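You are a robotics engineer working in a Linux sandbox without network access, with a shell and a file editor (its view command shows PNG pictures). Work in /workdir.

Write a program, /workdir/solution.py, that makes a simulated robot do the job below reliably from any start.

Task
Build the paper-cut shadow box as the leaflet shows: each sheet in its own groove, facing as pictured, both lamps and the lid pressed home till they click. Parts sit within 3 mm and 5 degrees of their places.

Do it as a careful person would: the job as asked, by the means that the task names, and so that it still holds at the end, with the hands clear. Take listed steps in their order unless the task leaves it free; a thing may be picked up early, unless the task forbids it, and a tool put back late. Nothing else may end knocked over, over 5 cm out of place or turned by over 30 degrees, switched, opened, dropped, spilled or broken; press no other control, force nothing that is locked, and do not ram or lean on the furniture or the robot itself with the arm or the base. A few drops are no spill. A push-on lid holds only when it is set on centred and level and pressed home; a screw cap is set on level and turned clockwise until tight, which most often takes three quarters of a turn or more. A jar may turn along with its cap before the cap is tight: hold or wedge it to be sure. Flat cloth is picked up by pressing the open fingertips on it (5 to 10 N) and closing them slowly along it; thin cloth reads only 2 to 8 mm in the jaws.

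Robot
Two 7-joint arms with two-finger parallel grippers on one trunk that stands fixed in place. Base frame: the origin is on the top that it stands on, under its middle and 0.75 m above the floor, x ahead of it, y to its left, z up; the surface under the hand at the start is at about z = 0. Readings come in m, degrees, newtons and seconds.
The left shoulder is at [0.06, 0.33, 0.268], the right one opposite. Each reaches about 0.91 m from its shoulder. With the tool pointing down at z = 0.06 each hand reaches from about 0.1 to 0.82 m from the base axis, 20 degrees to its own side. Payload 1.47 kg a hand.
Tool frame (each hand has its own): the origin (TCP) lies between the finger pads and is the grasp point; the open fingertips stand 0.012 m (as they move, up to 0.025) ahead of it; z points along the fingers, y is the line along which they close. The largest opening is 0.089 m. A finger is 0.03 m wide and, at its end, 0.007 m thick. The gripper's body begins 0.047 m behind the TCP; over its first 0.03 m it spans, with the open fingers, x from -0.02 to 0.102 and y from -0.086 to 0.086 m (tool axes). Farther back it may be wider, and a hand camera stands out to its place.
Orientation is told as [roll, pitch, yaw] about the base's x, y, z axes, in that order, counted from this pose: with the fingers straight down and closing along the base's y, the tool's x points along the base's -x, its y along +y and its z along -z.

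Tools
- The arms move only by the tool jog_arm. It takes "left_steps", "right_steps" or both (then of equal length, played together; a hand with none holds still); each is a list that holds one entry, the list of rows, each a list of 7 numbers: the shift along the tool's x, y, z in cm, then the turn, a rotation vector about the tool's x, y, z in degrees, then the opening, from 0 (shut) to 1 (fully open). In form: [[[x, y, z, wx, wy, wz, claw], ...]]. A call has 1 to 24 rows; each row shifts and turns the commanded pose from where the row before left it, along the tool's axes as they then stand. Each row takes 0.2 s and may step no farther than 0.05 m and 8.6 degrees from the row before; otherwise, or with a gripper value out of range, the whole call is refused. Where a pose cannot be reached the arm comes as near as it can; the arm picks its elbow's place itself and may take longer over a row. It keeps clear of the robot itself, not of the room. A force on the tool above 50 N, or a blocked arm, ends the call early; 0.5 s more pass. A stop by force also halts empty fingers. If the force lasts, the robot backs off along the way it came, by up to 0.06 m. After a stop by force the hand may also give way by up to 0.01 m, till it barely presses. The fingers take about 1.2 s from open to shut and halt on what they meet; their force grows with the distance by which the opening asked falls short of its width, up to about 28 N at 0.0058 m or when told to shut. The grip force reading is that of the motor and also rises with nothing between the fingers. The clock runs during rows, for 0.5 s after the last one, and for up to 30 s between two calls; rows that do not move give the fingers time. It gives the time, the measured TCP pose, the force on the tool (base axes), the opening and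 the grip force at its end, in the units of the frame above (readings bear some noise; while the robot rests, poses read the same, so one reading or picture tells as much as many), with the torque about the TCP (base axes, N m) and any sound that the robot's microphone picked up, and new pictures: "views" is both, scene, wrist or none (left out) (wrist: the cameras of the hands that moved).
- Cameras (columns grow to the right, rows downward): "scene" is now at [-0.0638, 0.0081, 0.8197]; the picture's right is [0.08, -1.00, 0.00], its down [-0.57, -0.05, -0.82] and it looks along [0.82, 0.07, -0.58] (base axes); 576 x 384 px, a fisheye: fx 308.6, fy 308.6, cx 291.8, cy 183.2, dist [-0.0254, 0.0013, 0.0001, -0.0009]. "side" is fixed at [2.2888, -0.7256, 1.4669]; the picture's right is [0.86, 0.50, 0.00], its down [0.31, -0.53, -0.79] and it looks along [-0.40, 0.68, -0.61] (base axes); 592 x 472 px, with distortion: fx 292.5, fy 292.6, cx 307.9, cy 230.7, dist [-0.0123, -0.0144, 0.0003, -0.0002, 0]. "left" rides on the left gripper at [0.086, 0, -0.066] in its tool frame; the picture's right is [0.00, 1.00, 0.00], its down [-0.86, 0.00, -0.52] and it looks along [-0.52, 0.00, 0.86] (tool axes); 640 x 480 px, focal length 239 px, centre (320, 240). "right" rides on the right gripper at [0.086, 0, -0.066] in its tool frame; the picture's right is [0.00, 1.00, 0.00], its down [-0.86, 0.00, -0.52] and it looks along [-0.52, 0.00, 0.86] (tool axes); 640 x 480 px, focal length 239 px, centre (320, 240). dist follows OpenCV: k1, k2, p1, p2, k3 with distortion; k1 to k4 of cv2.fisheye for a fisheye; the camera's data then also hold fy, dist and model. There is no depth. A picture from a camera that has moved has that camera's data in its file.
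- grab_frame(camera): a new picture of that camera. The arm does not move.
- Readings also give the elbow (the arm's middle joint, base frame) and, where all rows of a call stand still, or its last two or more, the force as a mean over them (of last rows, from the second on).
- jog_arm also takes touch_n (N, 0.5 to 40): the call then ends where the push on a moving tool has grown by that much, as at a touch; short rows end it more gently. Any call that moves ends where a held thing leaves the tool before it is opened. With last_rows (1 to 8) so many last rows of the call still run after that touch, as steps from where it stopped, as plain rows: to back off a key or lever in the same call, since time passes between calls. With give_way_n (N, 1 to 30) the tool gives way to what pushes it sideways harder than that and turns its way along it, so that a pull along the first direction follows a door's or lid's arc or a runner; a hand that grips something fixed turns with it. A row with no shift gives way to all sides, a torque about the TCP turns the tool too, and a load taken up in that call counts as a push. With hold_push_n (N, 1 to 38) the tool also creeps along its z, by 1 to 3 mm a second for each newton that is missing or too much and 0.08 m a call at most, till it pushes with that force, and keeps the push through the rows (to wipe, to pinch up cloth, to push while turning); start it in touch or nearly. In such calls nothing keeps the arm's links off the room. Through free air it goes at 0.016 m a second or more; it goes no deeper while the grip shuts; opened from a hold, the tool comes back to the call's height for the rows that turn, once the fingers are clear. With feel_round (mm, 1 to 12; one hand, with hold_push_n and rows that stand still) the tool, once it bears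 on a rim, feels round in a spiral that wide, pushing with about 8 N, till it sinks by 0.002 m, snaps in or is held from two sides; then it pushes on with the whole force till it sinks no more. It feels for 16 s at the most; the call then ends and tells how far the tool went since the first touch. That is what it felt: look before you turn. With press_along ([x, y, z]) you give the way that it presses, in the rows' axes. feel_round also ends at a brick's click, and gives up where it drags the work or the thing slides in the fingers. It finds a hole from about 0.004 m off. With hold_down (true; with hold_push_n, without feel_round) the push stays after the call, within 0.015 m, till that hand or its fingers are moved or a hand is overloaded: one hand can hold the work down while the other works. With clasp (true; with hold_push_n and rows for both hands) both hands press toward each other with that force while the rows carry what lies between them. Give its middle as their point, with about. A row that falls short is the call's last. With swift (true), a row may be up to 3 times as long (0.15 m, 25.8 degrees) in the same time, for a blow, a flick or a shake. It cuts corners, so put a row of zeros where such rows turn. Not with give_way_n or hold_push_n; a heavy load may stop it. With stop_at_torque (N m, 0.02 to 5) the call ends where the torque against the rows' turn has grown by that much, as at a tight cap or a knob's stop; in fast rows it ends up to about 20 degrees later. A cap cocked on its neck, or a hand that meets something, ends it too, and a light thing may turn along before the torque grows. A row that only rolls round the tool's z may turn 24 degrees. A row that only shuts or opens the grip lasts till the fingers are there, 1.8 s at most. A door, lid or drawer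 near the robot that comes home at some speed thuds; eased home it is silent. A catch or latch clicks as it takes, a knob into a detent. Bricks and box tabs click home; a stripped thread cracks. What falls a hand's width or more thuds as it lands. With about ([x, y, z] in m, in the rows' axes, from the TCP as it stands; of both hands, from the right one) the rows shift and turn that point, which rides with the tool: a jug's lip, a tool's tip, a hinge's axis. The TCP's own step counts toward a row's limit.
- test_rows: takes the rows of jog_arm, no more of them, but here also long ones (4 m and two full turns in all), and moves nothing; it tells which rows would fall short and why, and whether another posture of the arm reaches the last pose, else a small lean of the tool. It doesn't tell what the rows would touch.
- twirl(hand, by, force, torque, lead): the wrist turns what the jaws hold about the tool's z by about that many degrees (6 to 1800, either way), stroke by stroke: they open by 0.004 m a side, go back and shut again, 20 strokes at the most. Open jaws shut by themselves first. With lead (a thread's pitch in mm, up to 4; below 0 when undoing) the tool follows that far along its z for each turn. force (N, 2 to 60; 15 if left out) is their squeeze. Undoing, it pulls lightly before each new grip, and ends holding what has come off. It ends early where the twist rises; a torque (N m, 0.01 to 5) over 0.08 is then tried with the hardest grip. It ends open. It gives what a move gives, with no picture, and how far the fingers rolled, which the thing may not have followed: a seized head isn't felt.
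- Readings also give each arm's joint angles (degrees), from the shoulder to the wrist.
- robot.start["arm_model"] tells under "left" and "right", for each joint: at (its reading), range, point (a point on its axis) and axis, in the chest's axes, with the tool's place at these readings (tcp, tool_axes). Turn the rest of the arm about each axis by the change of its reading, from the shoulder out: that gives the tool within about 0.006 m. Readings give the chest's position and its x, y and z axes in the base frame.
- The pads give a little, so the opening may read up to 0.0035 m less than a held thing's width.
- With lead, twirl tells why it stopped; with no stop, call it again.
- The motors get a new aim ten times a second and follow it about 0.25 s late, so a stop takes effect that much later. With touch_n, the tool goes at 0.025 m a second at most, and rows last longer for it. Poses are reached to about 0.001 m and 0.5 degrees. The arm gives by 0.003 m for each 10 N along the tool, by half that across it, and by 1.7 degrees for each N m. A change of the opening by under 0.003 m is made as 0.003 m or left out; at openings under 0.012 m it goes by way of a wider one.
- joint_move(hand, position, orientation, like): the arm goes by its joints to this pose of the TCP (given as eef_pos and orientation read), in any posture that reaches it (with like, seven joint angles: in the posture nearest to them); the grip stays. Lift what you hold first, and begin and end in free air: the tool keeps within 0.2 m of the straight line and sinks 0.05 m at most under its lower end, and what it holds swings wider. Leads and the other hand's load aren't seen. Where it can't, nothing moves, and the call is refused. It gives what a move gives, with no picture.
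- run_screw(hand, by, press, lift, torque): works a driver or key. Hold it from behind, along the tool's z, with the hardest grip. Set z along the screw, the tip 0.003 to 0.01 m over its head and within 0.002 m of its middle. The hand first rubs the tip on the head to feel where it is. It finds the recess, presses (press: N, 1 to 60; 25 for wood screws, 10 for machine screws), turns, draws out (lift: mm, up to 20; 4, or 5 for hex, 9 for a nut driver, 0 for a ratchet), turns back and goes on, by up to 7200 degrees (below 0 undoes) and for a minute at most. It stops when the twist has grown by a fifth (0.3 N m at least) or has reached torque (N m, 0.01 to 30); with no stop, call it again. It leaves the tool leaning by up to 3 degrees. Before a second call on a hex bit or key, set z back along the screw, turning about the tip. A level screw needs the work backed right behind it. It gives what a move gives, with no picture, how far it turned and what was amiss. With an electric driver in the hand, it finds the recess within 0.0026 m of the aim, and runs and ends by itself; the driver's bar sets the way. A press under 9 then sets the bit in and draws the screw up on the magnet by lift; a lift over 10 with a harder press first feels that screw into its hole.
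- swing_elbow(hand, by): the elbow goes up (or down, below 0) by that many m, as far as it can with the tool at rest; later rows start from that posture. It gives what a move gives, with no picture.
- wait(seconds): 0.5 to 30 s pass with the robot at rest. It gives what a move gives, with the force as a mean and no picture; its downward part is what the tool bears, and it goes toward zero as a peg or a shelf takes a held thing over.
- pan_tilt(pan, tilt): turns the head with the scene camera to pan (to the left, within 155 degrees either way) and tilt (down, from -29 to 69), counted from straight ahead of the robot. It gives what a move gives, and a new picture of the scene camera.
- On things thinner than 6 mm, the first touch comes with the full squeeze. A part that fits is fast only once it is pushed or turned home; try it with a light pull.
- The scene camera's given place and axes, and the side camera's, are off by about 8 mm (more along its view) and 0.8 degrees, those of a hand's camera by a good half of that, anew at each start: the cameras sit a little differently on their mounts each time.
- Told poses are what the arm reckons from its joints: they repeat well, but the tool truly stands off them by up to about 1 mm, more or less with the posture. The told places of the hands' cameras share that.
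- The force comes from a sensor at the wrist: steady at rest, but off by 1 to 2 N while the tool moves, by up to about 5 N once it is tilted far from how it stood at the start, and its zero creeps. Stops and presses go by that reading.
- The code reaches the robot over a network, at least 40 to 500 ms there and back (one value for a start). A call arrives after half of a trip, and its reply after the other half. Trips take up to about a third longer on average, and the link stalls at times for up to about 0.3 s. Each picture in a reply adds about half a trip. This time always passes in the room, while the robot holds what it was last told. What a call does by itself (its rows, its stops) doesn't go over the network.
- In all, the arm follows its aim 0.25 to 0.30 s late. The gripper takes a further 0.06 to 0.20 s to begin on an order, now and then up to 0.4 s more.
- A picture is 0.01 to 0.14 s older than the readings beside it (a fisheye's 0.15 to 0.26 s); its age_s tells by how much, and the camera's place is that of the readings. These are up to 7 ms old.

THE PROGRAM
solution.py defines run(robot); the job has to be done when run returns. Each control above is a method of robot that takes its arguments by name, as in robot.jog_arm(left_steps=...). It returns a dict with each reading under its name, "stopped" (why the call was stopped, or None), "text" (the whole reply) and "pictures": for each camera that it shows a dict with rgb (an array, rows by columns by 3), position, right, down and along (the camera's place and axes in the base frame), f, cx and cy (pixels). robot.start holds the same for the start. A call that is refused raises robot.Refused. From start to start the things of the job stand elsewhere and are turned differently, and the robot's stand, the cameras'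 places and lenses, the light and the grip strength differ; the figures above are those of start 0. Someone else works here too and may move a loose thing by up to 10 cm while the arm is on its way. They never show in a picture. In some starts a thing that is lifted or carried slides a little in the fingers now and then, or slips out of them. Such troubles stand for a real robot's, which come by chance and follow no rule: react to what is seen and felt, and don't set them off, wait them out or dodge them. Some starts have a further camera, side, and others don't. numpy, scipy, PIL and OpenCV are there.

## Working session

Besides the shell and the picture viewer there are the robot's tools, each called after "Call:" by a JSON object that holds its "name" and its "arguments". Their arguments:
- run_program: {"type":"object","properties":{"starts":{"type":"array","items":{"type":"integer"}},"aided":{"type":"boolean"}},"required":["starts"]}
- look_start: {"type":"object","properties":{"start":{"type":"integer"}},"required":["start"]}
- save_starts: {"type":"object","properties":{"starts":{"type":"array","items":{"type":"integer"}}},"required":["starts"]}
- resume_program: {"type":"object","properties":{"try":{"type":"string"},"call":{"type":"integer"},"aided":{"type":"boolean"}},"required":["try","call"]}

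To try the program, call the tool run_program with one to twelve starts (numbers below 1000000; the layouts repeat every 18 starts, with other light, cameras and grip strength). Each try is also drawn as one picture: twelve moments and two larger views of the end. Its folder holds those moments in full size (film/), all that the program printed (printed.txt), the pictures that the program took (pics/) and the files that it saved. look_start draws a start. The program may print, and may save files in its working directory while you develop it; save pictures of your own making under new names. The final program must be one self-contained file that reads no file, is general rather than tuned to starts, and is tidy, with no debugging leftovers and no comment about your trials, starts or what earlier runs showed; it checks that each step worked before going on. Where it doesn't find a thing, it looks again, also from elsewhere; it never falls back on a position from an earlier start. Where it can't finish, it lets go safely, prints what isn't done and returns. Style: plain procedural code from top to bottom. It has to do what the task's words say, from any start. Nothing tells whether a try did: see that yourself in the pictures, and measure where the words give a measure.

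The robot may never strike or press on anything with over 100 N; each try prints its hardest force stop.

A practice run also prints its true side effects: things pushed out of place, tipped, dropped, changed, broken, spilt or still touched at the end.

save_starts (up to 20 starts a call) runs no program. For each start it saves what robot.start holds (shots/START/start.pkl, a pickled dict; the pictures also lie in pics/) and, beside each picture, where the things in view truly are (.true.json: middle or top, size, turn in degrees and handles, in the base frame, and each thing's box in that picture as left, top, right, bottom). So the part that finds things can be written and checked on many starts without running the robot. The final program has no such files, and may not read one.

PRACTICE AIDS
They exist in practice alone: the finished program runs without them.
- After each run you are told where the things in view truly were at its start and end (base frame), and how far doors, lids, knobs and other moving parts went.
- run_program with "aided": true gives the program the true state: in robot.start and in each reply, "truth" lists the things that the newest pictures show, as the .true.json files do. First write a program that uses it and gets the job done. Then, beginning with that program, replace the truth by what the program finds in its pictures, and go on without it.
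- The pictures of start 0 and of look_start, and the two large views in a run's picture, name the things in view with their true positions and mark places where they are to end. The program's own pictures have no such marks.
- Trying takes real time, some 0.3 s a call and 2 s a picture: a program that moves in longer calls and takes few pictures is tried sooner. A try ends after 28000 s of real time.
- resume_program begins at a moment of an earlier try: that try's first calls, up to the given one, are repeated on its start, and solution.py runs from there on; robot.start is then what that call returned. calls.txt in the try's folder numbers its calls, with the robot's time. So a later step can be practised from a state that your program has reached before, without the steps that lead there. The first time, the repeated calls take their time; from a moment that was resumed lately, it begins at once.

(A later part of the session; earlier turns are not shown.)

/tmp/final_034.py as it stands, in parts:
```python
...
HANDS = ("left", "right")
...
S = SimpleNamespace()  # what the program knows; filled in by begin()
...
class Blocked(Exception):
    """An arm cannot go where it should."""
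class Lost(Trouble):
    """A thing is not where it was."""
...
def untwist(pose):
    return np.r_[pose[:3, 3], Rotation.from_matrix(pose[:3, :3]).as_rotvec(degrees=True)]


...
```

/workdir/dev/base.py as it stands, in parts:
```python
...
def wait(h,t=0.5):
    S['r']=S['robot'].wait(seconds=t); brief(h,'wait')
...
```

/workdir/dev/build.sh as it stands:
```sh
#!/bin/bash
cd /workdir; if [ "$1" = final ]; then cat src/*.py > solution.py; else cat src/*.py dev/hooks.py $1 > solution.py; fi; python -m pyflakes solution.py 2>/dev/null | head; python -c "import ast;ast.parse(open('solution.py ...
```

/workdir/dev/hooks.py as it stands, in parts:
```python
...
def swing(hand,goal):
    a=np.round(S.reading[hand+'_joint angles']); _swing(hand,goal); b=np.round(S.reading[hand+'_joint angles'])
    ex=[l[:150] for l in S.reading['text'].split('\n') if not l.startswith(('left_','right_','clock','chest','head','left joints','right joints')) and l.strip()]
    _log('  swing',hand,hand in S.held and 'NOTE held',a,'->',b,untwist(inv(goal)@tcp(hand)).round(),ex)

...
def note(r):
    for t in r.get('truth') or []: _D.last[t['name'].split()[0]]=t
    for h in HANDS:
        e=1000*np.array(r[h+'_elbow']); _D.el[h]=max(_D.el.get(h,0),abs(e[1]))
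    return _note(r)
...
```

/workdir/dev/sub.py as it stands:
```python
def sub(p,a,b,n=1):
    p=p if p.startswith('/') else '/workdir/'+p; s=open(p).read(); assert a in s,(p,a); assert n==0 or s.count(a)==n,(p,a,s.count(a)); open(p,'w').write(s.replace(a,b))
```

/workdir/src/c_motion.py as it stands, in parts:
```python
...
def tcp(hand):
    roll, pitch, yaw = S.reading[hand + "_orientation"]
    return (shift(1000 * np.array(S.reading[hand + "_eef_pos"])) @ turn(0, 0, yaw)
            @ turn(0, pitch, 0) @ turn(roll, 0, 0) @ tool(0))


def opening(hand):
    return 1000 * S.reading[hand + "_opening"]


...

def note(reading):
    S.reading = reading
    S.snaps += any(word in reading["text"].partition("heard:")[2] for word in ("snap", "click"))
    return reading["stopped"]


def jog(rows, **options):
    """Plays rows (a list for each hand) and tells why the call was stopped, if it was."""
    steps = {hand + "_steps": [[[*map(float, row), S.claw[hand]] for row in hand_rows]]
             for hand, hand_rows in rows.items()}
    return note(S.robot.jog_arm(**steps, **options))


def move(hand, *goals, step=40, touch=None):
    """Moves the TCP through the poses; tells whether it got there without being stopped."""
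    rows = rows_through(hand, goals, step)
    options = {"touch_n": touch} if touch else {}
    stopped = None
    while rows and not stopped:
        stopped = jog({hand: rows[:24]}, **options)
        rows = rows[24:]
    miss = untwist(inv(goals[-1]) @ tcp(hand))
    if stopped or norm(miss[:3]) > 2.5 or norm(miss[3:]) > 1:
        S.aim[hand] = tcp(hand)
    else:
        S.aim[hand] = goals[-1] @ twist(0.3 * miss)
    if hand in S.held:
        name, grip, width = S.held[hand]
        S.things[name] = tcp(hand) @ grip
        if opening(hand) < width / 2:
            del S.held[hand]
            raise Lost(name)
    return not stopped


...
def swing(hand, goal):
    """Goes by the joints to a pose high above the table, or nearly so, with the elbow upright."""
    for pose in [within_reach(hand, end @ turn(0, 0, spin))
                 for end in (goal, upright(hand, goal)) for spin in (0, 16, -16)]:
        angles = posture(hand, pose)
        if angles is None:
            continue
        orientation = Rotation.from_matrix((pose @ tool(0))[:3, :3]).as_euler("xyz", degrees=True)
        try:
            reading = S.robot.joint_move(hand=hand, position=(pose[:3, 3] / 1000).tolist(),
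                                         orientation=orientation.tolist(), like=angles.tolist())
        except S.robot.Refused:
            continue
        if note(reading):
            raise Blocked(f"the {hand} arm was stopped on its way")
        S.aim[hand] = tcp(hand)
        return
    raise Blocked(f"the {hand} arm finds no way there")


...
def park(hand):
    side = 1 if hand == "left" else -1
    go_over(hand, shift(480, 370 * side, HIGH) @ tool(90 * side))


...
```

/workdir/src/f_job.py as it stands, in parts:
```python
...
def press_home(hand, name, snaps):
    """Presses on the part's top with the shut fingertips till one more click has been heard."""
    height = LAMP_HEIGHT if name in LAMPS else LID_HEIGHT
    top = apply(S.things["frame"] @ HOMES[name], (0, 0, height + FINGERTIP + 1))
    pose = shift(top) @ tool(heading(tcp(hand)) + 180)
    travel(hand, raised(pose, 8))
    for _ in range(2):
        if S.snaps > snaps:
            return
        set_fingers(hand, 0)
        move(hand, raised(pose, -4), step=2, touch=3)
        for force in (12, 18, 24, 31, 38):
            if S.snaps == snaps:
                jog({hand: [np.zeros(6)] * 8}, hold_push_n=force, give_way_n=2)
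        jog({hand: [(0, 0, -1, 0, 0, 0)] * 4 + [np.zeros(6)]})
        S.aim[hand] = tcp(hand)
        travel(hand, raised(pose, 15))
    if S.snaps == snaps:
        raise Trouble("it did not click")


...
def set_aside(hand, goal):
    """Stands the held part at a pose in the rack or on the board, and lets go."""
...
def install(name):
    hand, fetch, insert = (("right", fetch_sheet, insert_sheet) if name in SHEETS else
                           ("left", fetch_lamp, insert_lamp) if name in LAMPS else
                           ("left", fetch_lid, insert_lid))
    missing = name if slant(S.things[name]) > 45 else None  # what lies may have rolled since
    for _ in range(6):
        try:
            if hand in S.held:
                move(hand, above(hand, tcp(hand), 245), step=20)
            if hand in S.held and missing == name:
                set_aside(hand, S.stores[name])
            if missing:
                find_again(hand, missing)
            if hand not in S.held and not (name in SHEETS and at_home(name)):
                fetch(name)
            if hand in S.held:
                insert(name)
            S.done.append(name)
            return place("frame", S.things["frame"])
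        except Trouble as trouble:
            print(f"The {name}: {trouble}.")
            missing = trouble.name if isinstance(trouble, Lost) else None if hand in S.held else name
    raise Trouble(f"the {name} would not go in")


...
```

Call:
{"name": "run_program", "arguments": {"starts": [120,121,122,123,124,125,126,131]}}

```text
start 120: the program ran to its end; ended at 486 s after 267 calls; force stops 0; side effects: none; picture: runs/034_start120/film.png
truly, at the start (base frame, m): grooved frame middle [0.56, 0.051, 0.074], turned 93.0 degrees; gold-edged pane middle [0.609, -0.187, 0.067], turned 93.0 degrees; black fir cutout middle [0.519, -0.192, 0.067], turned 93.0 degrees; blue boat cutout middle [0.699, -0.182, 0.067], turned 93.0 degrees; green hill cutout middle [0.474, -0.195, 0.067], turned 93.0 degrees; purple mountain cutout middle [0.654, -0.184, 0.067], turned 93.0 degrees; orange sunset cutout middle [0.564, -0.189, 0.067], turned 93.0 degrees; white diffuser middle [0.429, -0.197, 0.067], turned 93.0 degrees; battery lamp middle [0.429, 0.234, 0.061], turned 93.0 degrees; battery lamp middle [0.424, 0.323, 0.061], turned 93.0 degrees; oak lid middle [0.572, 0.303, 0.031], turned -37.0 degrees; tied bouquet middle [0.087, -0.622, 0.221], turned 90.0 degrees; leaflet middle [0.242, -0.034, 0.133], turned 93.0 degrees; shadow box board middle [0.55, 0.05, 0.021], turned 93.0 degrees; glass jar middle [0.103, -0.615, 0.079], turned 90.0 degrees; red t-shirt middle [0.582, -0.719, 0.032], its own corners (two of the hem, then the upper outer ends) [[0.66, -0.709, 0.001], [0.589, -0.722, 0.001], [0.527, -0.623, 0.001], [0.641, -0.792, 0.001]], the middle of its top edge [0.497, -0.701, 0.005], 20% lying open
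truly, at the end (base frame, m): grooved frame middle [0.561, 0.05, 0.074], turned 93.0 degrees; gold-edged pane middle [0.619, 0.053, 0.079], turned 93.0 degrees; black fir cutout middle [0.606, 0.054, 0.079], turned 94.0 degrees; blue boat cutout middle [0.593, 0.051, 0.079], turned 93.0 degrees; green hill cutout middle [0.58, 0.051, 0.079], turned 94.0 degrees; purple mountain cutout middle [0.567, 0.05, 0.079], turned 93.0 degrees; orange sunset cutout middle [0.554, 0.049, 0.079], turned 93.0 degrees; white diffuser middle [0.541, 0.05, 0.079], turned 93.0 degrees; battery lamp middle [0.519, 0.012, 0.073], turned 93.0 degrees; battery lamp middle [0.515, 0.084, 0.073], turned 93.0 degrees; oak lid middle [0.561, 0.05, 0.147], turned -87.0 degrees
The shadow box is built.

start 121: the program ran to its end; ended at 572 s after 302 calls; force stops 0; side effects: none; picture: runs/034_start121/film.png
truly, at the start (base frame, m): grooved frame middle [0.61, 0.051, 0.074], turned 93.0 degrees; gold-edged pane middle [0.659, -0.187, 0.067], turned 93.0 degrees; black fir cutout middle [0.569, -0.192, 0.067], turned 93.0 degrees; blue boat cutout middle [0.749, -0.182, 0.067], turned 93.0 degrees; green hill cutout middle [0.524, -0.195, 0.067], turned 93.0 degrees; purple mountain cutout middle [0.704, -0.184, 0.067], turned 93.0 degrees; orange sunset cutout middle [0.614, -0.19, 0.067], turned 93.0 degrees; white diffuser middle [0.479, -0.197, 0.067], turned 93.0 degrees; battery lamp middle [0.479, 0.233, 0.061], turned 93.0 degrees; battery lamp middle [0.474, 0.323, 0.061], turned 93.0 degrees; oak lid middle [0.703, 0.333, 0.03], turned -78.0 degrees; leaflet middle [0.287, 0.089, 0.133], turned 89.0 degrees; tied bouquet middle [0.137, -0.622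, 0.221], turned 90.0 degrees; red t-shirt middle [0.631, -0.719, 0.032], its own corners (two of the hem, then the upper outer ends) [[0.71, -0.71, 0.001], [0.639, -0.722, 0.001], [0.576, -0.623, 0.001], [0.69, -0.792, 0.001]], the middle of its top edge [0.546, -0.701, 0.005], 20% lying open; glass jar middle [0.153, -0.615, 0.079], turned 90.0 degrees; shadow box board middle [0.6, 0.05, 0.021], turned 93.0 degrees
truly, at the end (base frame, m): grooved frame middle [0.611, 0.05, 0.074], turned 93.0 degrees; gold-edged pane middle [0.669, 0.053, 0.079], turned 93.0 degrees; black fir cutout middle [0.657, 0.054, 0.079], turned 93.0 degrees; blue boat cutout middle [0.643, 0.051, 0.079], turned 94.0 degrees; green hill cutout middle [0.63, 0.051, 0.079], turned 93.0 degrees; purple mountain cutout middle [0.617, 0.052, 0.079], turned 93.0 degrees; orange sunset cutout middle [0.604, 0.049, 0.079], turned 93.0 degrees; white diffuser middle [0.592, 0.05, 0.079], turned 93.0 degrees; battery lamp middle [0.565, 0.084, 0.073], turned 102.0 degrees; oak lid middle [0.611, 0.051, 0.148], turned -87.0 degrees; tied bouquet middle [0.137, -0.622, 0.221], turned 90.0 degrees; leaflet middle [0.287, 0.089, 0.133], turned 89.0 degrees
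The green hill: the green hill is not where it was.
The green hill: the green hill is not where it was.
The shadow box is built.

start 122: the program ran to its end; ended at 304 s after 179 calls; force stops 0; side effects: none; picture: runs/034_start122/film.png
truly, at the start (base frame, m): grooved frame middle [0.51, -0.049, 0.074], turned 93.0 degrees; gold-edged pane middle [0.559, -0.287, 0.067], turned 93.0 degrees; black fir cutout middle [0.469, -0.292, 0.067], turned 93.0 degrees; blue boat cutout middle [0.649, -0.282, 0.067], turned 93.0 degrees; green hill cutout middle [0.424, -0.295, 0.067], turned 93.0 degrees; purple mountain cutout middle [0.604, -0.284, 0.067], turned 93.0 degrees; orange sunset cutout middle [0.514, -0.29, 0.067], turned 93.0 degrees; white diffuser middle [0.379, -0.297, 0.067], turned 93.0 degrees; battery lamp middle [0.379, 0.133, 0.061], turned 93.0 degrees; battery lamp middle [0.374, 0.223, 0.061], turned 93.0 degrees; oak lid middle [0.579, 0.191, 0.031], turned -47.0 degrees; tied bouquet middle [0.037, -0.722, 0.221], turned 90.0 degrees; leaflet middle [0.186, 0.041, 0.133], turned 97.0 degrees; glass jar middle [0.053, -0.715, 0.079], turned 90.0 degrees; shadow box board middle [0.5, -0.05, 0.021], turned 93.0 degrees; red t-shirt middle [0.531, -0.819, 0.032], its own corners (two of the hem, then the upper outer ends) [[0.61, -0.81, 0.001], [0.539, -0.822, 0.001], [0.476, -0.723, 0.001], [0.59, -0.892, 0.001]], the middle of its top edge [0.446, -0.801, 0.005], 20% lying open
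truly, at the end (base frame, m): grooved frame middle [0.511, -0.05, 0.074], turned 93.0 degrees; gold-edged pane middle [0.559, -0.287, 0.067], turned 93.0 degrees; black fir cutout middle [0.467, -0.292, 0.067], turned 93.0 degrees; blue boat cutout middle [0.649, -0.282, 0.067], turned 93.0 degrees; green hill cutout middle [0.511, -0.281, 0.063], turned 94.0 degrees; purple mountain cutout middle [0.517, -0.049, 0.079], turned 93.0 degrees; orange sunset cutout middle [0.504, -0.051, 0.079], turned 93.0 degrees; white diffuser middle [0.49, -0.051, 0.079], turned 93.0 degrees; battery lamp middle [0.469, -0.088, 0.073], turned 93.0 degrees; battery lamp middle [0.465, -0.016, 0.073], turned 94.0 degrees; oak lid middle [0.579, 0.191, 0.031], turned -47.0 degrees; shadow box board middle [0.5, -0.05, 0.021], turned 93.0 degrees
The green hill: the green hill is not where it was.
Stopped: the left arm was stopped on its way.
Not done: green hill, blue boat, black fir, gold pane, lid

start 123: the program ran to its end; ended at 505 s after 260 calls; force stops 0; side effects: none; picture: runs/034_start123/film.png
truly, at the start (base frame, m): grooved frame middle [0.51, 0.001, 0.074], turned 93.0 degrees; gold-edged pane middle [0.559, -0.237, 0.067], turned 93.0 degrees; black fir cutout middle [0.469, -0.242, 0.067], turned 93.0 degrees; blue boat cutout middle [0.649, -0.232, 0.067], turned 93.0 degrees; green hill cutout middle [0.424, -0.245, 0.067], turned 93.0 degrees; purple mountain cutout middle [0.604, -0.234, 0.067], turned 93.0 degrees; orange sunset cutout middle [0.514, -0.239, 0.067], turned 93.0 degrees; white diffuser middle [0.379, -0.247, 0.067], turned 93.0 degrees; battery lamp middle [0.379, 0.184, 0.061], turned 93.0 degrees;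 battery lamp middle [0.374, 0.273, 0.061], turned 93.0 degrees; oak lid middle [0.513, 0.254, 0.031], turned 103.0 degrees; leaflet middle [0.193, -0.025, 0.133], turned 91.0 degrees; shadow box board middle [0.5, 0.0, 0.021], turned 93.0 degrees
truly, at the end (base frame, m): grooved frame middle [0.512, 0.0, 0.074], turned 93.0 degrees; gold-edged pane middle [0.57, 0.002, 0.079], turned 93.0 degrees; black fir cutout middle [0.557, 0.002, 0.079], turned 93.0 degrees; blue boat cutout middle [0.544, 0.001, 0.079], turned 94.0 degrees; green hill cutout middle [0.53, 0.002, 0.079], turned 94.0 degrees; purple mountain cutout middle [0.517, 0.0, 0.079], turned 93.0 degrees; orange sunset cutout middle [0.504, -0.002, 0.079], turned 93.0 degrees; white diffuser middle [0.491, -0.002, 0.079], turned 93.0 degrees; battery lamp middle [0.47, -0.039, 0.073], turned 93.0 degrees; battery lamp middle [0.465, 0.033, 0.073], turned 94.0 degrees; oak lid middle [0.512, 0.0, 0.148], turned 94.0 degrees
The shadow box is built.

start 124: the program ran to its end; ended at 476 s after 268 calls; force stops 0; side effects: none; picture: runs/034_start124/film.png
truly, at the start (base frame, m): grooved frame middle [0.61, 0.001, 0.074], turned 93.0 degrees; gold-edged pane middle [0.659, -0.237, 0.067], turned 93.0 degrees; black fir cutout middle [0.569, -0.242, 0.067], turned 93.0 degrees; blue boat cutout middle [0.749, -0.232, 0.067], turned 93.0 degrees; green hill cutout middle [0.524, -0.245, 0.067], turned 93.0 degrees; purple mountain cutout middle [0.704, -0.234, 0.067], turned 93.0 degrees; orange sunset cutout middle [0.614, -0.239, 0.067], turned 93.0 degrees; white diffuser middle [0.479, -0.247, 0.067], turned 93.0 degrees; battery lamp middle [0.479, 0.184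, 0.061], turned 93.0 degrees; battery lamp middle [0.474, 0.273, 0.061], turned 93.0 degrees; oak lid middle [0.663, 0.234, 0.031], turned -132.0 degrees; leaflet middle [0.275, 0.065, 0.133], turned 93.0 degrees; shadow box board middle [0.6, 0.0, 0.021], turned 93.0 degrees
truly, at the end (base frame, m): grooved frame middle [0.61, 0.0, 0.074], turned 93.0 degrees; gold-edged pane middle [0.668, 0.003, 0.079], turned 93.0 degrees; black fir cutout middle [0.655, 0.002, 0.079], turned 93.0 degrees; blue boat cutout middle [0.643, 0.003, 0.079], turned 93.0 degrees; green hill cutout middle [0.63, 0.002, 0.079], turned 93.0 degrees; purple mountain cutout middle [0.617, 0.0, 0.079], turned 93.0 degrees; orange sunset cutout middle [0.604, -0.001, 0.079], turned 93.0 degrees; white diffuser middle [0.591, -0.001, 0.079], turned 93.0 degrees; battery lamp middle [0.568, -0.038, 0.073], turned 93.0 degrees; battery lamp middle [0.564, 0.034, 0.073], turned 93.0 degrees; oak lid middle [0.61, 0.0, 0.148], turned 93.0 degrees; leaflet middle [0.275, 0.065, 0.133], turned 93.0 degrees; tied bouquet middle [0.137, -0.672, 0.221], turned 90.0 degrees
The orange sunset: it did not enter its groove.
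The shadow box is built.

start 125: the program ran to its end; ended at 511 s after 247 calls; force stops 0; side effects: none; picture: runs/034_start125/film.png
truly, at the start (base frame, m): grooved frame middle [0.66, 0.001, 0.074], turned 93.0 degrees; gold-edged pane middle [0.709, -0.237, 0.067], turned 93.0 degrees; black fir cutout middle [0.619, -0.242, 0.067], turned 93.0 degrees; blue boat cutout middle [0.799, -0.232, 0.067], turned 93.0 degrees; green hill cutout middle [0.574, -0.245, 0.067], turned 93.0 degrees; purple mountain cutout middle [0.754, -0.234, 0.067], turned 93.0 degrees; orange sunset cutout middle [0.664, -0.24, 0.067], turned 93.0 degrees; white diffuser middle [0.529, -0.247, 0.067], turned 93.0 degrees; battery lamp middle [0.529, 0.183, 0.061], turned 93.0 degrees; battery lamp middle [0.524, 0.273, 0.061], turned 93.0 degrees; oak lid middle [0.687, 0.238, 0.031], turned 127.0 degrees; leaflet middle [0.32, 0.084, 0.133], turned 100.0 degrees; tied bouquet middle [0.187, -0.672, 0.221], turned 90.0 degrees
truly, at the end (base frame, m): grooved frame middle [0.661, 0.0, 0.074], turned 93.0 degrees; gold-edged pane middle [0.718, 0.002, 0.079], turned 93.0 degrees; black fir cutout middle [0.706, 0.003, 0.079], turned 93.0 degrees; blue boat cutout middle [0.692, 0.003, 0.079], turned 93.0 degrees; green hill cutout middle [0.68, 0.001, 0.079], turned 93.0 degrees; purple mountain cutout middle [0.667, 0.0, 0.079], turned 93.0 degrees; orange sunset cutout middle [0.653, 0.0, 0.079], turned 93.0 degrees; white diffuser middle [0.641, -0.002, 0.079], turned 93.0 degrees; battery lamp middle [0.619, -0.038, 0.073], turned 93.0 degrees; battery lamp middle [0.615, 0.034, 0.073], turned 93.0 degrees; oak lid middle [0.66, 0.001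, 0.148], turned 93.0 degrees; leaflet middle [0.32, 0.084, 0.133], turned 100.0 degrees; tied bouquet middle [0.187, -0.672, 0.221], turned 90.0 degrees
The shadow box is built.

start 126: the program ran to its end; ended at 497 s after 291 calls; force stops 0; side effects: none; picture: runs/034_start126/film.png
truly, at the start (base frame, m): grooved frame middle [0.61, 0.051, 0.074], turned 93.0 degrees; gold-edged pane middle [0.659, -0.187, 0.067], turned 93.0 degrees; black fir cutout middle [0.569, -0.192, 0.067], turned 93.0 degrees; blue boat cutout middle [0.749, -0.182, 0.067], turned 93.0 degrees; green hill cutout middle [0.524, -0.195, 0.067], turned 93.0 degrees; purple mountain cutout middle [0.704, -0.184, 0.067], turned 93.0 degrees; orange sunset cutout middle [0.614, -0.19, 0.067], turned 93.0 degrees; white diffuser middle [0.479, -0.197, 0.067], turned 93.0 degrees; battery lamp middle [0.479, 0.233, 0.061], turned 93.0 degrees; battery lamp middle [0.474, 0.323, 0.061], turned 93.0 degrees; oak lid middle [0.614, 0.305, 0.031], turned 162.0 degrees; leaflet middle [0.288, 0.101, 0.133], turned 97.0 degrees; shadow box board middle [0.6, 0.05, 0.021], turned 93.0 degrees
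truly, at the end (base frame, m): grooved frame middle [0.609, 0.05, 0.074], turned 93.0 degrees; gold-edged pane middle [0.667, 0.053, 0.079], turned 93.0 degrees; black fir cutout middle [0.654, 0.053, 0.079], turned 93.0 degrees; blue boat cutout middle [0.642, 0.053, 0.079], turned 93.0 degrees; green hill cutout middle [0.629, 0.052, 0.079], turned 93.0 degrees; purple mountain cutout middle [0.616, 0.05, 0.079], turned 93.0 degrees; orange sunset cutout middle [0.603, 0.051, 0.079], turned 93.0 degrees; white diffuser middle [0.589, 0.05, 0.079], turned 93.0 degrees; battery lamp middle [0.564, 0.084, 0.073], turned 100.0 degrees; oak lid middle [0.61, 0.051, 0.148], turned 93.0 degrees; leaflet middle [0.288, 0.101, 0.133], turned 97.0 degrees; tied bouquet middle [0.137, -0.622, 0.221], turned 90.0 degrees
The blue boat: the blue boat is not where it was.
The shadow box is built.

start 131: the program ran to its end; ended at 626 s after 325 calls; force stops 0; side effects: none; picture: runs/034_start131/film.png
truly, at the start (base frame, m): grooved frame middle [0.691, -0.095, 0.074], turned 102.0 degrees; gold-edged pane middle [0.709, -0.337, 0.067], turned 93.0 degrees; black fir cutout middle [0.619, -0.342, 0.067], turned 93.0 degrees; blue boat cutout middle [0.799, -0.332, 0.067], turned 93.0 degrees; green hill cutout middle [0.574, -0.345, 0.067], turned 93.0 degrees; purple mountain cutout middle [0.754, -0.334, 0.067], turned 93.0 degrees; orange sunset cutout middle [0.664, -0.339, 0.067], turned 93.0 degrees; white diffuser middle [0.529, -0.347, 0.067], turned 93.0 degrees; battery lamp middle [0.56, 0.146, 0.023], turned 138.0 degrees; battery lamp middle [0.521, 0.19, 0.063], turned 91.0 degrees; oak lid middle [0.706, 0.155, 0.031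], turned 163.0 degrees; leaflet middle [0.353, 0.0, 0.039], turned -172.0 degrees; shadow box board middle [0.65, -0.1, 0.021], turned 93.0 degrees
truly, at the end (base frame, m): grooved frame middle [0.655, -0.026, 0.074], turned 93.0 degrees; gold-edged pane middle [0.713, -0.025, 0.079], turned 93.0 degrees; black fir cutout middle [0.7, -0.023, 0.079], turned 93.0 degrees; blue boat cutout middle [0.687, -0.026, 0.079], turned 93.0 degrees; green hill cutout middle [0.674, -0.025, 0.079], turned 93.0 degrees; purple mountain cutout middle [0.661, -0.025, 0.079], turned 93.0 degrees; orange sunset cutout middle [0.647, -0.026, 0.079], turned 93.0 degrees; white diffuser middle [0.635, -0.027, 0.079], turned 93.0 degrees; battery lamp middle [0.612, -0.065, 0.073], turned 89.0 degrees; oak lid middle [0.655, -0.026, 0.148], turned 93.0 degrees; shadow box board middle [0.649, -0.1, 0.021], turned 93.0 degrees; leaflet middle [0.348, 0.001, 0.034], turned -171.0 degrees
The shadow box is built.
```

```bash
cd /workdir && ls runs/034_start122 runs/034_start122/pics | head -70; cat runs/034_start122/printed.txt; tail -45 runs/034_start122/calls.txt | cut -c1-260
```

```text
runs/034_start122:
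calls.txt
film
film.png
pics
printed.txt
solution.py

runs/034_start122/pics:
000_left.json
000_left.png
000_right.json
000_right.png
000_scene.json
000_scene.png
000_side.json
000_side.png
006_left.json
006_left.png
009_left.json
009_left.png
011_left.json
011_left.png
014_left.json
014_left.png
016_left.json
016_left.png
019_left.json
019_left.png
024_left.json
024_left.png
028_right.json
028_right.png
032_right.json
032_right.png
034_right.json
034_right.png
037_right.json
037_right.png
042_right.json
042_right.png
044_right.json
044_right.png
047_left.json
047_left.png
055_left.json
055_left.png
065_left.json
065_left.png
065_right.json
065_right.png
069_left.json
069_left.png
071_left.json
071_left.png
090_left.json
090_left.png
099_left.json
099_left.png
099_right.json
099_right.png
103_left.json
103_left.png
105_left.json
105_left.png
128_right.json
128_right.png
136_left.json
136_left.png
136_right.json
The green hill: the green hill is not where it was.
Stopped: the left arm was stopped on its way.
Not done: green hill, blue boat, black fir, gold pane, lid
135 237.3 s jog_arm
136 238.1 s jog_arm
137 239.2 s jog_arm
138 240.0 s jog_arm
139 241.0 s jog_arm
140 241.9 s jog_arm
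141 242.9 s jog_arm
142 243.7 s jog_arm
143 246.8 s jog_arm
144 250.6 s jog_arm
145 251.8 s jog_arm
146 252.8 s jog_arm
147 254.1 s jog_arm
148 254.9 s jog_arm
149 256.1 s jog_arm
150 258.7 s jog_arm
151 259.5 s jog_arm
152 260.6 s jog_arm
153 262.6 s jog_arm
154 264.1 s jog_arm
155 265.1 s jog_arm
156 267.1 s jog_arm
157 268.9 s jog_arm
158 269.7 s jog_arm
159 271.0 s jog_arm
160 271.9 s jog_arm
161 275.1 s jog_arm
162 278.9 s jog_arm
163 279.9 s jog_arm
164 281.0 s jog_arm
165 282.3 s jog_arm
166 283.1 s jog_arm
167 284.5 s jog_arm
168 287.1 s jog_arm
169 287.9 s jog_arm
170 289.0 s jog_arm
171 290.9 s jog_arm
172 292.3 s jog_arm
173 293.3 s jog_arm
174 295.5 s jog_arm
175 295.9 s jog_arm
176 297.6 s jog_arm
177 300.3 s joint_move
178 301.5 s jog_arm
179 303.5 s jog_arm
```

View /workdir/runs/034_start122/film.png

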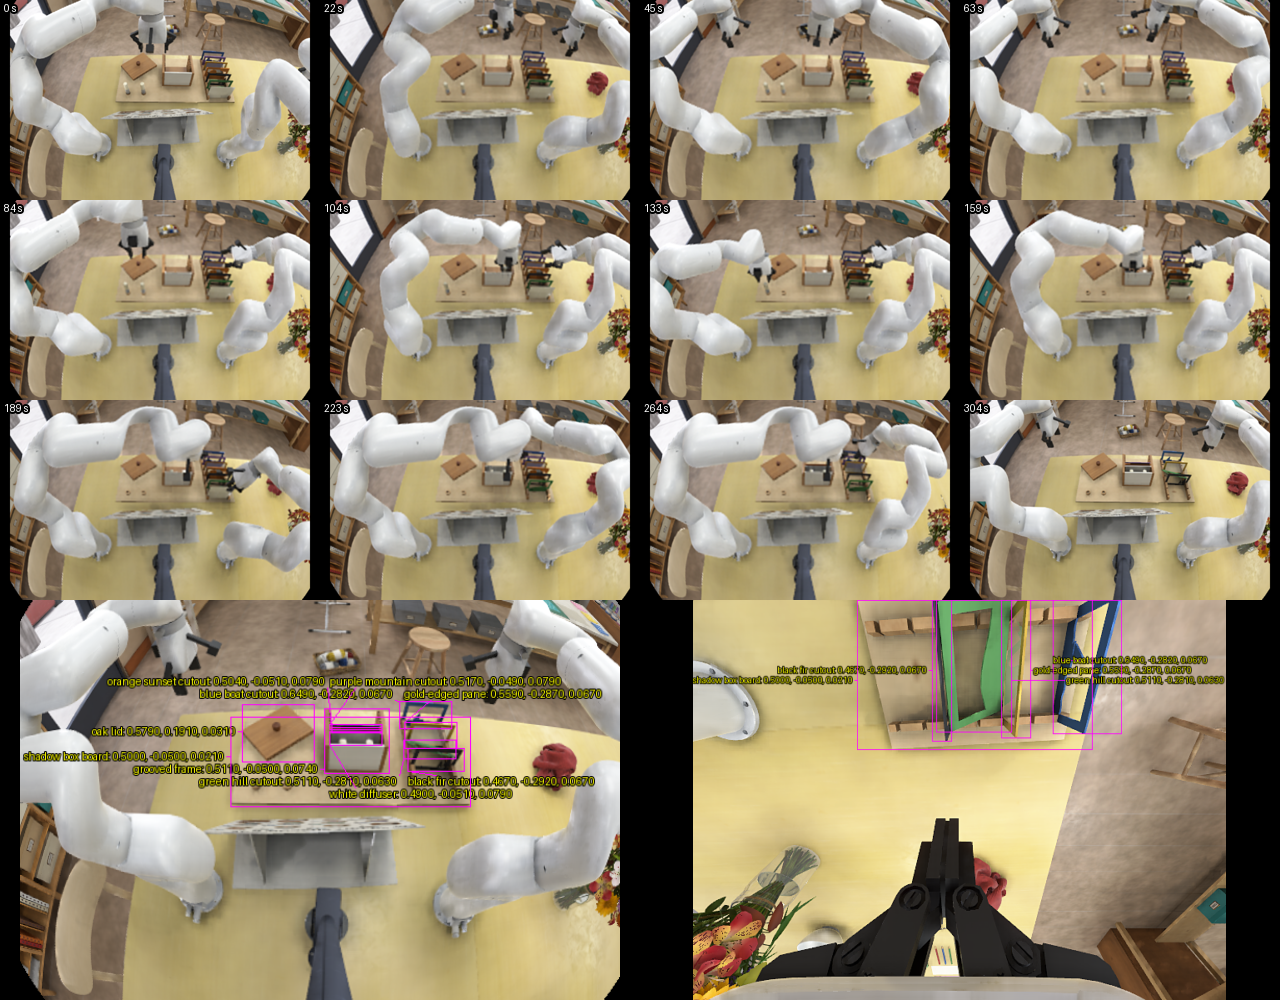

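```bash
cd /workdir && cat > solution.py <<'EOF'
def run(robot):
    print(robot.start["stopped"])
    print(robot.start["text"])
EOF
```

```text
(no output)
```

Call:
{"name": "resume_program", "arguments": {"try": "034_start122", "call": 175}}

```text
start 122: the program ran to its end; ended at 296 s after 0 calls; force stops 0; side effects: none; picture: runs/035_start122/film.png
truly, at the start (base frame, m): grooved frame middle [0.51, -0.049, 0.074], turned 93.0 degrees; gold-edged pane middle [0.559, -0.287, 0.067], turned 93.0 degrees; black fir cutout middle [0.469, -0.292, 0.067], turned 93.0 degrees; blue boat cutout middle [0.649, -0.282, 0.067], turned 93.0 degrees; green hill cutout middle [0.424, -0.295, 0.067], turned 93.0 degrees; purple mountain cutout middle [0.604, -0.284, 0.067], turned 93.0 degrees; orange sunset cutout middle [0.514, -0.29, 0.067], turned 93.0 degrees; white diffuser middle [0.379, -0.297, 0.067], turned 93.0 degrees; battery lamp middle [0.379, 0.133, 0.061], turned 93.0 degrees; battery lamp middle [0.374, 0.223, 0.061], turned 93.0 degrees; oak lid middle [0.579, 0.191, 0.031], turned -47.0 degrees; tied bouquet middle [0.037, -0.722, 0.221], turned 90.0 degrees; leaflet middle [0.186, 0.041, 0.133], turned 97.0 degrees; glass jar middle [0.053, -0.715, 0.079], turned 90.0 degrees; shadow box board middle [0.5, -0.05, 0.021], turned 93.0 degrees; red t-shirt middle [0.531, -0.819, 0.032], its own corners (two of the hem, then the upper outer ends) [[0.61, -0.81, 0.001], [0.539, -0.822, 0.001], [0.476, -0.723, 0.001], [0.59, -0.892, 0.001]], the middle of its top edge [0.446, -0.801, 0.005], 20% lying open
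truly, at the end (base frame, m): grooved frame middle [0.511, -0.05, 0.074], turned 93.0 degrees; gold-edged pane middle [0.558, -0.287, 0.067], turned 93.0 degrees; black fir cutout middle [0.467, -0.292, 0.067], turned 93.0 degrees; blue boat cutout middle [0.649, -0.282, 0.067], turned 93.0 degrees; green hill cutout middle [0.511, -0.281, 0.063], turned 94.0 degrees; purple mountain cutout middle [0.517, -0.049, 0.079], turned 93.0 degrees; orange sunset cutout middle [0.504, -0.051, 0.079], turned 93.0 degrees; white diffuser middle [0.49, -0.051, 0.079], turned 93.0 degrees; battery lamp middle [0.469, -0.088, 0.073], turned 93.0 degrees; battery lamp middle [0.465, -0.016, 0.073], turned 94.0 degrees; oak lid middle [0.579, 0.191, 0.031], turned -47.0 degrees; leaflet middle [0.186, 0.041, 0.133], turned 97.0 degrees; shadow box board middle [0.5, -0.05, 0.021], turned 93.0 degrees
stopped in row 1 (right hand): the held thing left the tool; the commanded pose is now the measured one
clock: 295.9
left_eef_pos: [0.3777, -0.057, 0.3168]
left_orientation: [0.0, -30.0, 3.0]
left_ft_force: [0.5, -0.2, -0.3]
left_wrist_torque: [0.02, 0.06, 0.02]
left_opening: 0.0884
left_grasp_force: 0.0
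left_joint angles: [56.5, -7.0, 4.3, 116.7, -30.7, 59.8, -102.8]
left_elbow: [0.066, 0.3141, 0.5649]
right_eef_pos: [0.5428, -0.2799, 0.2853]
right_orientation: [0.0, 25.2, -86.8]
right_ft_force: [0.3, -0.1, -0.1]
right_wrist_torque: [0.02, 0.04, 0.0]
right_opening: 0.0
right_grasp_force: 22.4
right_joint angles: [-2.8, 3.0, -2.8, 106.3, 25.8, 76.3, -106.3]
right_elbow: [0.1278, -0.3359, 0.5578]
left joints allow a turn about the tool's z of: [70.0, -280.0]
chest position: [-0.0001, -0.0002, 0.2679]
chest axes: [[1.0, 0.0, 0.0], [0.0, 1.0, 0.0], [0.0, 0.0, 1.0]]
head pan, tilt: [3.6, 58.6]
stopped in row 1 (right hand): the held thing left the tool; the commanded pose is now the measured one
```

```bash
cd /workdir && cp /tmp/final_034.py solution.py && python - <<'EOF'
import sys; sys.path.insert(0,'dev')
from sub import sub
sub('src/c_motion.py','''def note(reading):
    S.reading = reading
    S.snaps += any(word in reading["text"].partition("heard:")[2] for word in ("snap", "click"))
    return reading["stopped"]
''','''def note(reading):
    """Takes in a reply and checks that what was held still is. Tells why the call was stopped."""
    S.reading = reading
    S.snaps += any(word in reading["text"].partition("heard:")[2] for word in ("snap", "click"))
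    for hand, (name, grip, width) in S.held.items():
        S.things[name] = tcp(hand) @ grip
        if opening(hand) < width / 2:
            del S.held[hand]
            S.aim = {hand: tcp(hand) for hand in HANDS}
            raise Lost(name)
    return reading["stopped"]


def cut_short(stopped):
    """Whether a call met nothing and was only ended by word of a slip, which may come a call late."""
    if "left the tool" not in (stopped or ""):
        return False
    S.aim = {hand: tcp(hand) for hand in HANDS}
    note(S.robot.wait(seconds=0.5))
    return True
''',1)
sub('src/c_motion.py','''        rows = rows[24:]
    miss = untwist(inv(goals[-1]) @ tcp(hand))
''','''        rows = rows[24:]
    if cut_short(stopped):
        return move(hand, *goals, step=step, touch=touch)
    miss = untwist(inv(goals[-1]) @ tcp(hand))
''',1)
sub('src/c_motion.py','''    if hand in S.held:
        name, grip, width = S.held[hand]
        S.things[name] = tcp(hand) @ grip
        if opening(hand) < width / 2:
            del S.held[hand]
            raise Lost(name)
    return not stopped
''','''    return not stopped
''',1)
sub('src/c_motion.py','''        if note(reading):
            raise Blocked(f"the {hand} arm was stopped on its way")
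''','''        stopped = note(reading)
        if cut_short(stopped):
            return swing(hand, goal)
        if stopped:
            raise Blocked(f"the {hand} arm was stopped on its way")
''',1)
sub('src/f_job.py','''    try:
        if hand in S.held:
            set_aside(hand, S.stores[S.held[hand][0]])
        park(hand)
    except (Trouble, Blocked, S.robot.Refused) as trouble:
        print(f"The {hand} hand stays where it is: {trouble}.")
''','''    for _ in range(2):
        try:
            if hand in S.held:
                set_aside(hand, S.stores[S.held[hand][0]])
            return park(hand)
        except (Trouble, Blocked, S.robot.Refused) as trouble:
            print(f"The {hand} hand is not clear: {trouble}.")
''',1)
EOF
cat dev/hooks.py; cat dev/x_drop.py; grep -h "left the tool" -r runs/0*/log.txt | cut -c1-170 | head -20
```

```text
# ======== development hooks
import pickle as _pk, time as _tm, traceback as _tb
np.set_printoptions(precision=1,suppress=True,linewidth=220)
_D=SimpleNamespace(n=0,truth={},calls=0)
def _short(n): return n.split()[0]
def _log(*a): print(f"[{S.reading['clock']:.0f}]",*a)
def _state():
    return {k:v for k,v in vars(S).items() if k not in('robot','reading')}
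_look=look
def look(*hands):
    v=_look(*hands); _D.n+=1
    for h in hands: cv2.imwrite(f'v{_D.n:03d}{h[0]}.png',S.reading['pictures'][h]['rgb'][:,:,::-1])
    _pk.dump({'hands':hands,'r':{k:x for k,x in S.reading.items() if k!='pictures'},'pics':{h:{k:x for k,x in S.reading['pictures'][h].items() if k!='rgb'} for h in hands},'S':_state()},open(f'v{_D.n:03d}.pkl','wb'))
    return v
_spot=spot
def spot(views,name,*a,**k):
    b=S.things[name]; t=_tm.process_time(); ok=False
    try: _spot(views,name,*a,**k); ok=True
    except Lost: pass
    sh={name:np.array([fit_one(vv,name,S.things[name],(.01,)*6,(1.5,1.5))[1] for vv in [views]+[[v] for v in views]*(len(views)>1)])}
    _log(f'  v{_D.n} spot',_short(name),ok,(100*sh[name]).round(),'moved',untwist(inv(b)@S.things[name]),f'{_tm.process_time()-t:.1f}s')
    if not ok: raise Lost(name)
_inspect=inspect
def inspect(hand,*w):
    v=_inspect(hand,*w); n=S.held[hand][0]
    _log('  rel home',untwist(inv(S.things['frame']@HOMES[n])@S.things[n]),'frame',untwist(S.things['frame'])); return v
_jog=jog
def jog(rows,**o):
    r=_jog(rows,**o); h=list(rows)[0]; _D.calls+=1
    ex=[l[:16] if 'as much as was asked' in l else l[:150] for l in S.reading['text'].split('\n') if not l.startswith(('left_','right_','clock','chest','head','left joints','right joints')) and 'picture' not in l and l.strip()]
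    if r or ex or 'hold_push_n' in o: _log('  jog',h[0],o,tcp(h)[:3,3],'F',S.reading[h+'_ft_force'],'T',S.reading[h+'_wrist_torque'],'op',round(opening(h),1),ex)
    return r
def _wrap(fn):
    f=globals()[fn]
    def g(*a,**k):
        _log(fn,*[x for x in a if isinstance(x,str)])
        try: return f(*a,**k)
        except Trouble as e: _log('  TROUBLE in',fn,':',e); raise
    globals()[fn]=g
for _f in ('fetch_lamp','fetch_sheet','fetch_lid','insert_lamp','insert_sheet','insert_lid','seek','find_again','stand_up','set_aside','check_window'): _wrap(_f)
_cal=calibrate
def calibrate(hand,*a):
    m=S.mount[hand]; v=_cal(hand,*a); _log('calibrated',hand,untwist(inv(m)@S.mount[hand]),'nudges',np.array([norm(x.nudge[:3]) for x in v]),'frame',untwist(S.things['frame'])); return v
_survey=survey
def survey():
    _survey()
    for n,p in S.things.items(): _log('  ',n,untwist(p))
def _truth(tag=''):
    for t in S.reading.get('truth') or []: _D.truth[t['name']+(str(round(t['centre'][1],2)) if 'lamp' in t['name'] else '')]=t
def _postmortem():
    try:
        _log('post: tcp',*[tcp(h)[:3,3] for h in HANDS],{h:v[0] for h,v in S.held.items()})
        S.robot.wait(seconds=1); look('right','left')
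        if S.held: return
        F=S.things['frame']
        for h in HANDS: set_fingers(h,FULL_OPENING); park(h)
        for h,y,yaw,lean in (('right',-130,-90,5),('right',-130,-20,20),('left',130,90,5),('left',130,180,20)):
            go_over(h,vantage(h,apply(F,(0,y,50)),yaw,lean,340)); look(h); _truth()
            if lean==20: park(h)
        for t in _D.truth.values():
            if t['tilt']>1: _log('  TILTED',t['name'],t['centre'],t['yaw'],t['tilt'],t['foot_top_z'])
    except Exception: _tb.print_exc()
_run=run
def run(robot):
    import builtins,io,sys
    keep=io.StringIO(); old=sys.stdout; sys.stdout=keep
    try: _run(robot)
    except BaseException: _tb.print_exc(file=keep)
    finally: sys.stdout=old
    open('log.txt','w').write(keep.getvalue()); print(keep.getvalue().strip().split('\n')[-1][:150])
_swing=swing
def swing(hand,goal):
    a=np.round(S.reading[hand+'_joint angles']); _swing(hand,goal); b=np.round(S.reading[hand+'_joint angles'])
    ex=[l[:150] for l in S.reading['text'].split('\n') if not l.startswith(('left_','right_','clock','chest','head','left joints','right joints')) and l.strip()]
    _log('  swing',hand,hand in S.held and 'NOTE held',a,'->',b,untwist(inv(goal)@tcp(hand)).round(),ex)

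_fa=find_again
def find_again(hand,name):
    _D.lost=getattr(_D,'lost',0)+1
    try: _fa(hand,name); _log('  NOTE found',name,'in frame axes',untwist(inv(S.things['frame'])@S.things[name]),f'v{_D.n}',_terr(name))
    except Lost: _log('  NOTE not found',_terr(name)); raise
def _terr(name):
    t=_D.last.get(name.split()[0].replace('gold','gold-edged'))
    return t and (t['centre'],t['tilt'],'err',(apply(S.things[name],(0,0,55))-1000*np.array(t['centre'])).round())
_D.last={}; _D.el={}
_note=note
def note(r):
    for t in r.get('truth') or []: _D.last[t['name'].split()[0]]=t
    for h in HANDS:
        e=1000*np.array(r[h+'_elbow']); _D.el[h]=max(_D.el.get(h,0),abs(e[1]))
    return _note(r)
_plan=plan
def plan(hand,name,*a):
    g,goal=_plan(hand,name,*a); _log('  NOTE plan slants',round(180-slant(S.things[name]@g)),round(180-slant(goal@g)),'goal',untwist(inv(S.things['rack'])@goal).round()); return g,goal
import resource as _rs
_run2=run
def run(robot):
    _run2(robot); open('log.txt','a').write(f'rss {_rs.getrusage(0).ru_maxrss//1024} cpu {_tm.process_time():.0f} el {[round(x) for x in _D.el.values()]} t {S.reading["clock"]:.0f}\n')

_bn=bring_near
def bring_near():
    if better_place() is not None: _log('NOTE bring_near',round(leeway(S.things['frame'])),untwist(better_place()))
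    _bn()

_D.rng=None; _D.dropped=[]
_travel=travel
def travel(hand,*goals,**k):
    """dev: lets some sheets go on their way to the groove"""
    if _D.rng is None: _D.rng=np.random.default_rng(int(S.robot.start['pictures']['left']['rgb'].sum())+_SEED)
    name=S.held.get(hand,[None])[0]
    if name in SHEETS and len(goals)==3 and name not in _D.dropped and _D.rng.random()<_P:
        _D.dropped.append(name); _travel(hand,*goals[:2])
        rows=rows_through(hand,[goals[2],holding(hand,raised(HOMES[name],FRAME_TOP-FRAME_FLOOR+8))],40)
        n=int(_D.rng.integers(1,len(rows)+1)); jog({hand:rows[:n]}); S.aim[hand]=tcp(hand); S.things[name]=tcp(hand)@S.held[hand][1]
        _log('NOTE dropped',name,untwist(inv(S.things['frame'])@S.things[name])[:3].round())
        S.claw[hand]=.14; jog({hand:[np.zeros(6)]*3}); del S.held[hand]; raise Lost(name)
    return _travel(hand,*goals,**k)
_SEED=2; _P=.3
[229]   jog r {} [ 565.2 -198.   264.5] F [0.4, 0.1, 0.5] T [-0.06, 0.03, 0.03] op 0.0 ['stopped in row 5 (right hand): the held thing left the tool; the commanded pose i
[281]   jog r {} [ 604.3 -195.2  249. ] F [-0.6, 0.5, -0.3] T [-0.04, -0.07, -0.03] op 0.0 ['stopped in row 4 (right hand): the held thing left the tool; the commanded po
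[332]   jog r {} [ 474.1 -205.2  264. ] F [0.1, -0.2, -0.3] T [0.07, -0.02, -0.01] op 0.0 ['stopped in row 5 (right hand): the held thing left the tool; the commanded pos
[418]   jog r {} [ 659.2 -248.4  241.9] F [0.2, -0.1, -0.4] T [0.02, 0.06, 0.0] op 0.0 ['stopped in row 4 (right hand): the held thing left the tool; the commanded pose i
[259]   jog r {} [ 600.9 -195.2  264.8] F [-0.1, -0.2, -0.7] T [0.09, -0.01, 0.0] op 0.0 ['stopped in row 5 (right hand): the held thing left the tool; the commanded pose
[315]   jog r {} [ 690.  -190.9  267.3] F [0.2, -0.2, 0.5] T [-0.03, 0.0, 0.01] op 0.0 ['stopped in row 5 (right hand): the held thing left the tool; the commanded pose i
[224]   jog r {} [ 513.9 -200.3  247.7] F [-0.3, -0.4, 0.0] T [0.05, -0.04, -0.03] op 0.0 ['stopped in row 4 (right hand): the held thing left the tool; the commanded pos
[297]   jog r {} [ 430.1 -204.7  265.9] F [0.2, 0.0, -0.3] T [0.04, 0.03, 0.01] op 0.0 ['stopped in row 5 (right hand): the held thing left the tool; the commanded pose i
[424]   jog r {} [574.6 -59.  264.1] F [0.4, -0.6, 0.6] T [0.07, 0.05, 0.0] op 0.0 ['heard: thud', 'stopped in row 4 (right hand): the held thing left the tool; the comma
[301]   jog r {} [ 474.1 -255.3  249.8] F [0.2, -0.1, 0.2] T [0.0, 0.05, 0.0] op 0.0 ['stopped in row 4 (right hand): the held thing left the tool; the commanded pose is 
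[179]   jog r {} [ 428.5 -207.8  241.1] F [0.2, -0.3, -0.1] T [0.06, 0.04, 0.01] op 0.0 ['stopped in row 4 (right hand): the held thing left the tool; the commanded pose 
[452]   jog l {} [552.2 211.7 204.2] F [-0.1, -0.7, -0.9] T [0.11, 0.0, -0.03] op 0.0 ['stopped in row 5 (left hand): the held thing left the tool; the commanded pose is 
[664]   jog r {} [ 609.  -195.3  255.6] F [0.6, -0.4, 0.3] T [0.02, 0.03, 0.03] op 0.0 ['stopped in row 4 (right hand): the held thing left the tool; the commanded pose i
[240]   jog r {} [ 478.9 -208.   240.5] F [0.1, 0.0, -0.2] T [-0.01, -0.02, -0.02] op 0.0 ['stopped in row 4 (right hand): the held thing left the tool; the commanded pos
[409]   jog r {} [ 699.  -242.7  263.7] F [-0.1, 0.7, -0.5] T [-0.07, -0.02, 0.01] op 0.0 ['stopped in row 4 (right hand): the held thing left the tool; the commanded pos
[671]   jog r {} [ 518.6 -249.9  244.6] F [-1.0, 1.2, -0.6] T [-0.13, -0.15, -0.05] op 0.0 ['stopped in row 4 (right hand): the held thing left the tool; the commanded po
[237]   jog r {} [ 429.3 -207.7  247. ] F [0.3, -0.3, 0.5] T [-0.02, 0.01, 0.01] op 0.0 ['stopped in row 4 (right hand): the held thing left the tool; the commanded pose 
```

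```bash
cd /workdir && dev/build.sh final && cp solution.py /tmp/final_036.py && dev/build.sh
```

```text
1530 solution.py
1635 solution.py
```

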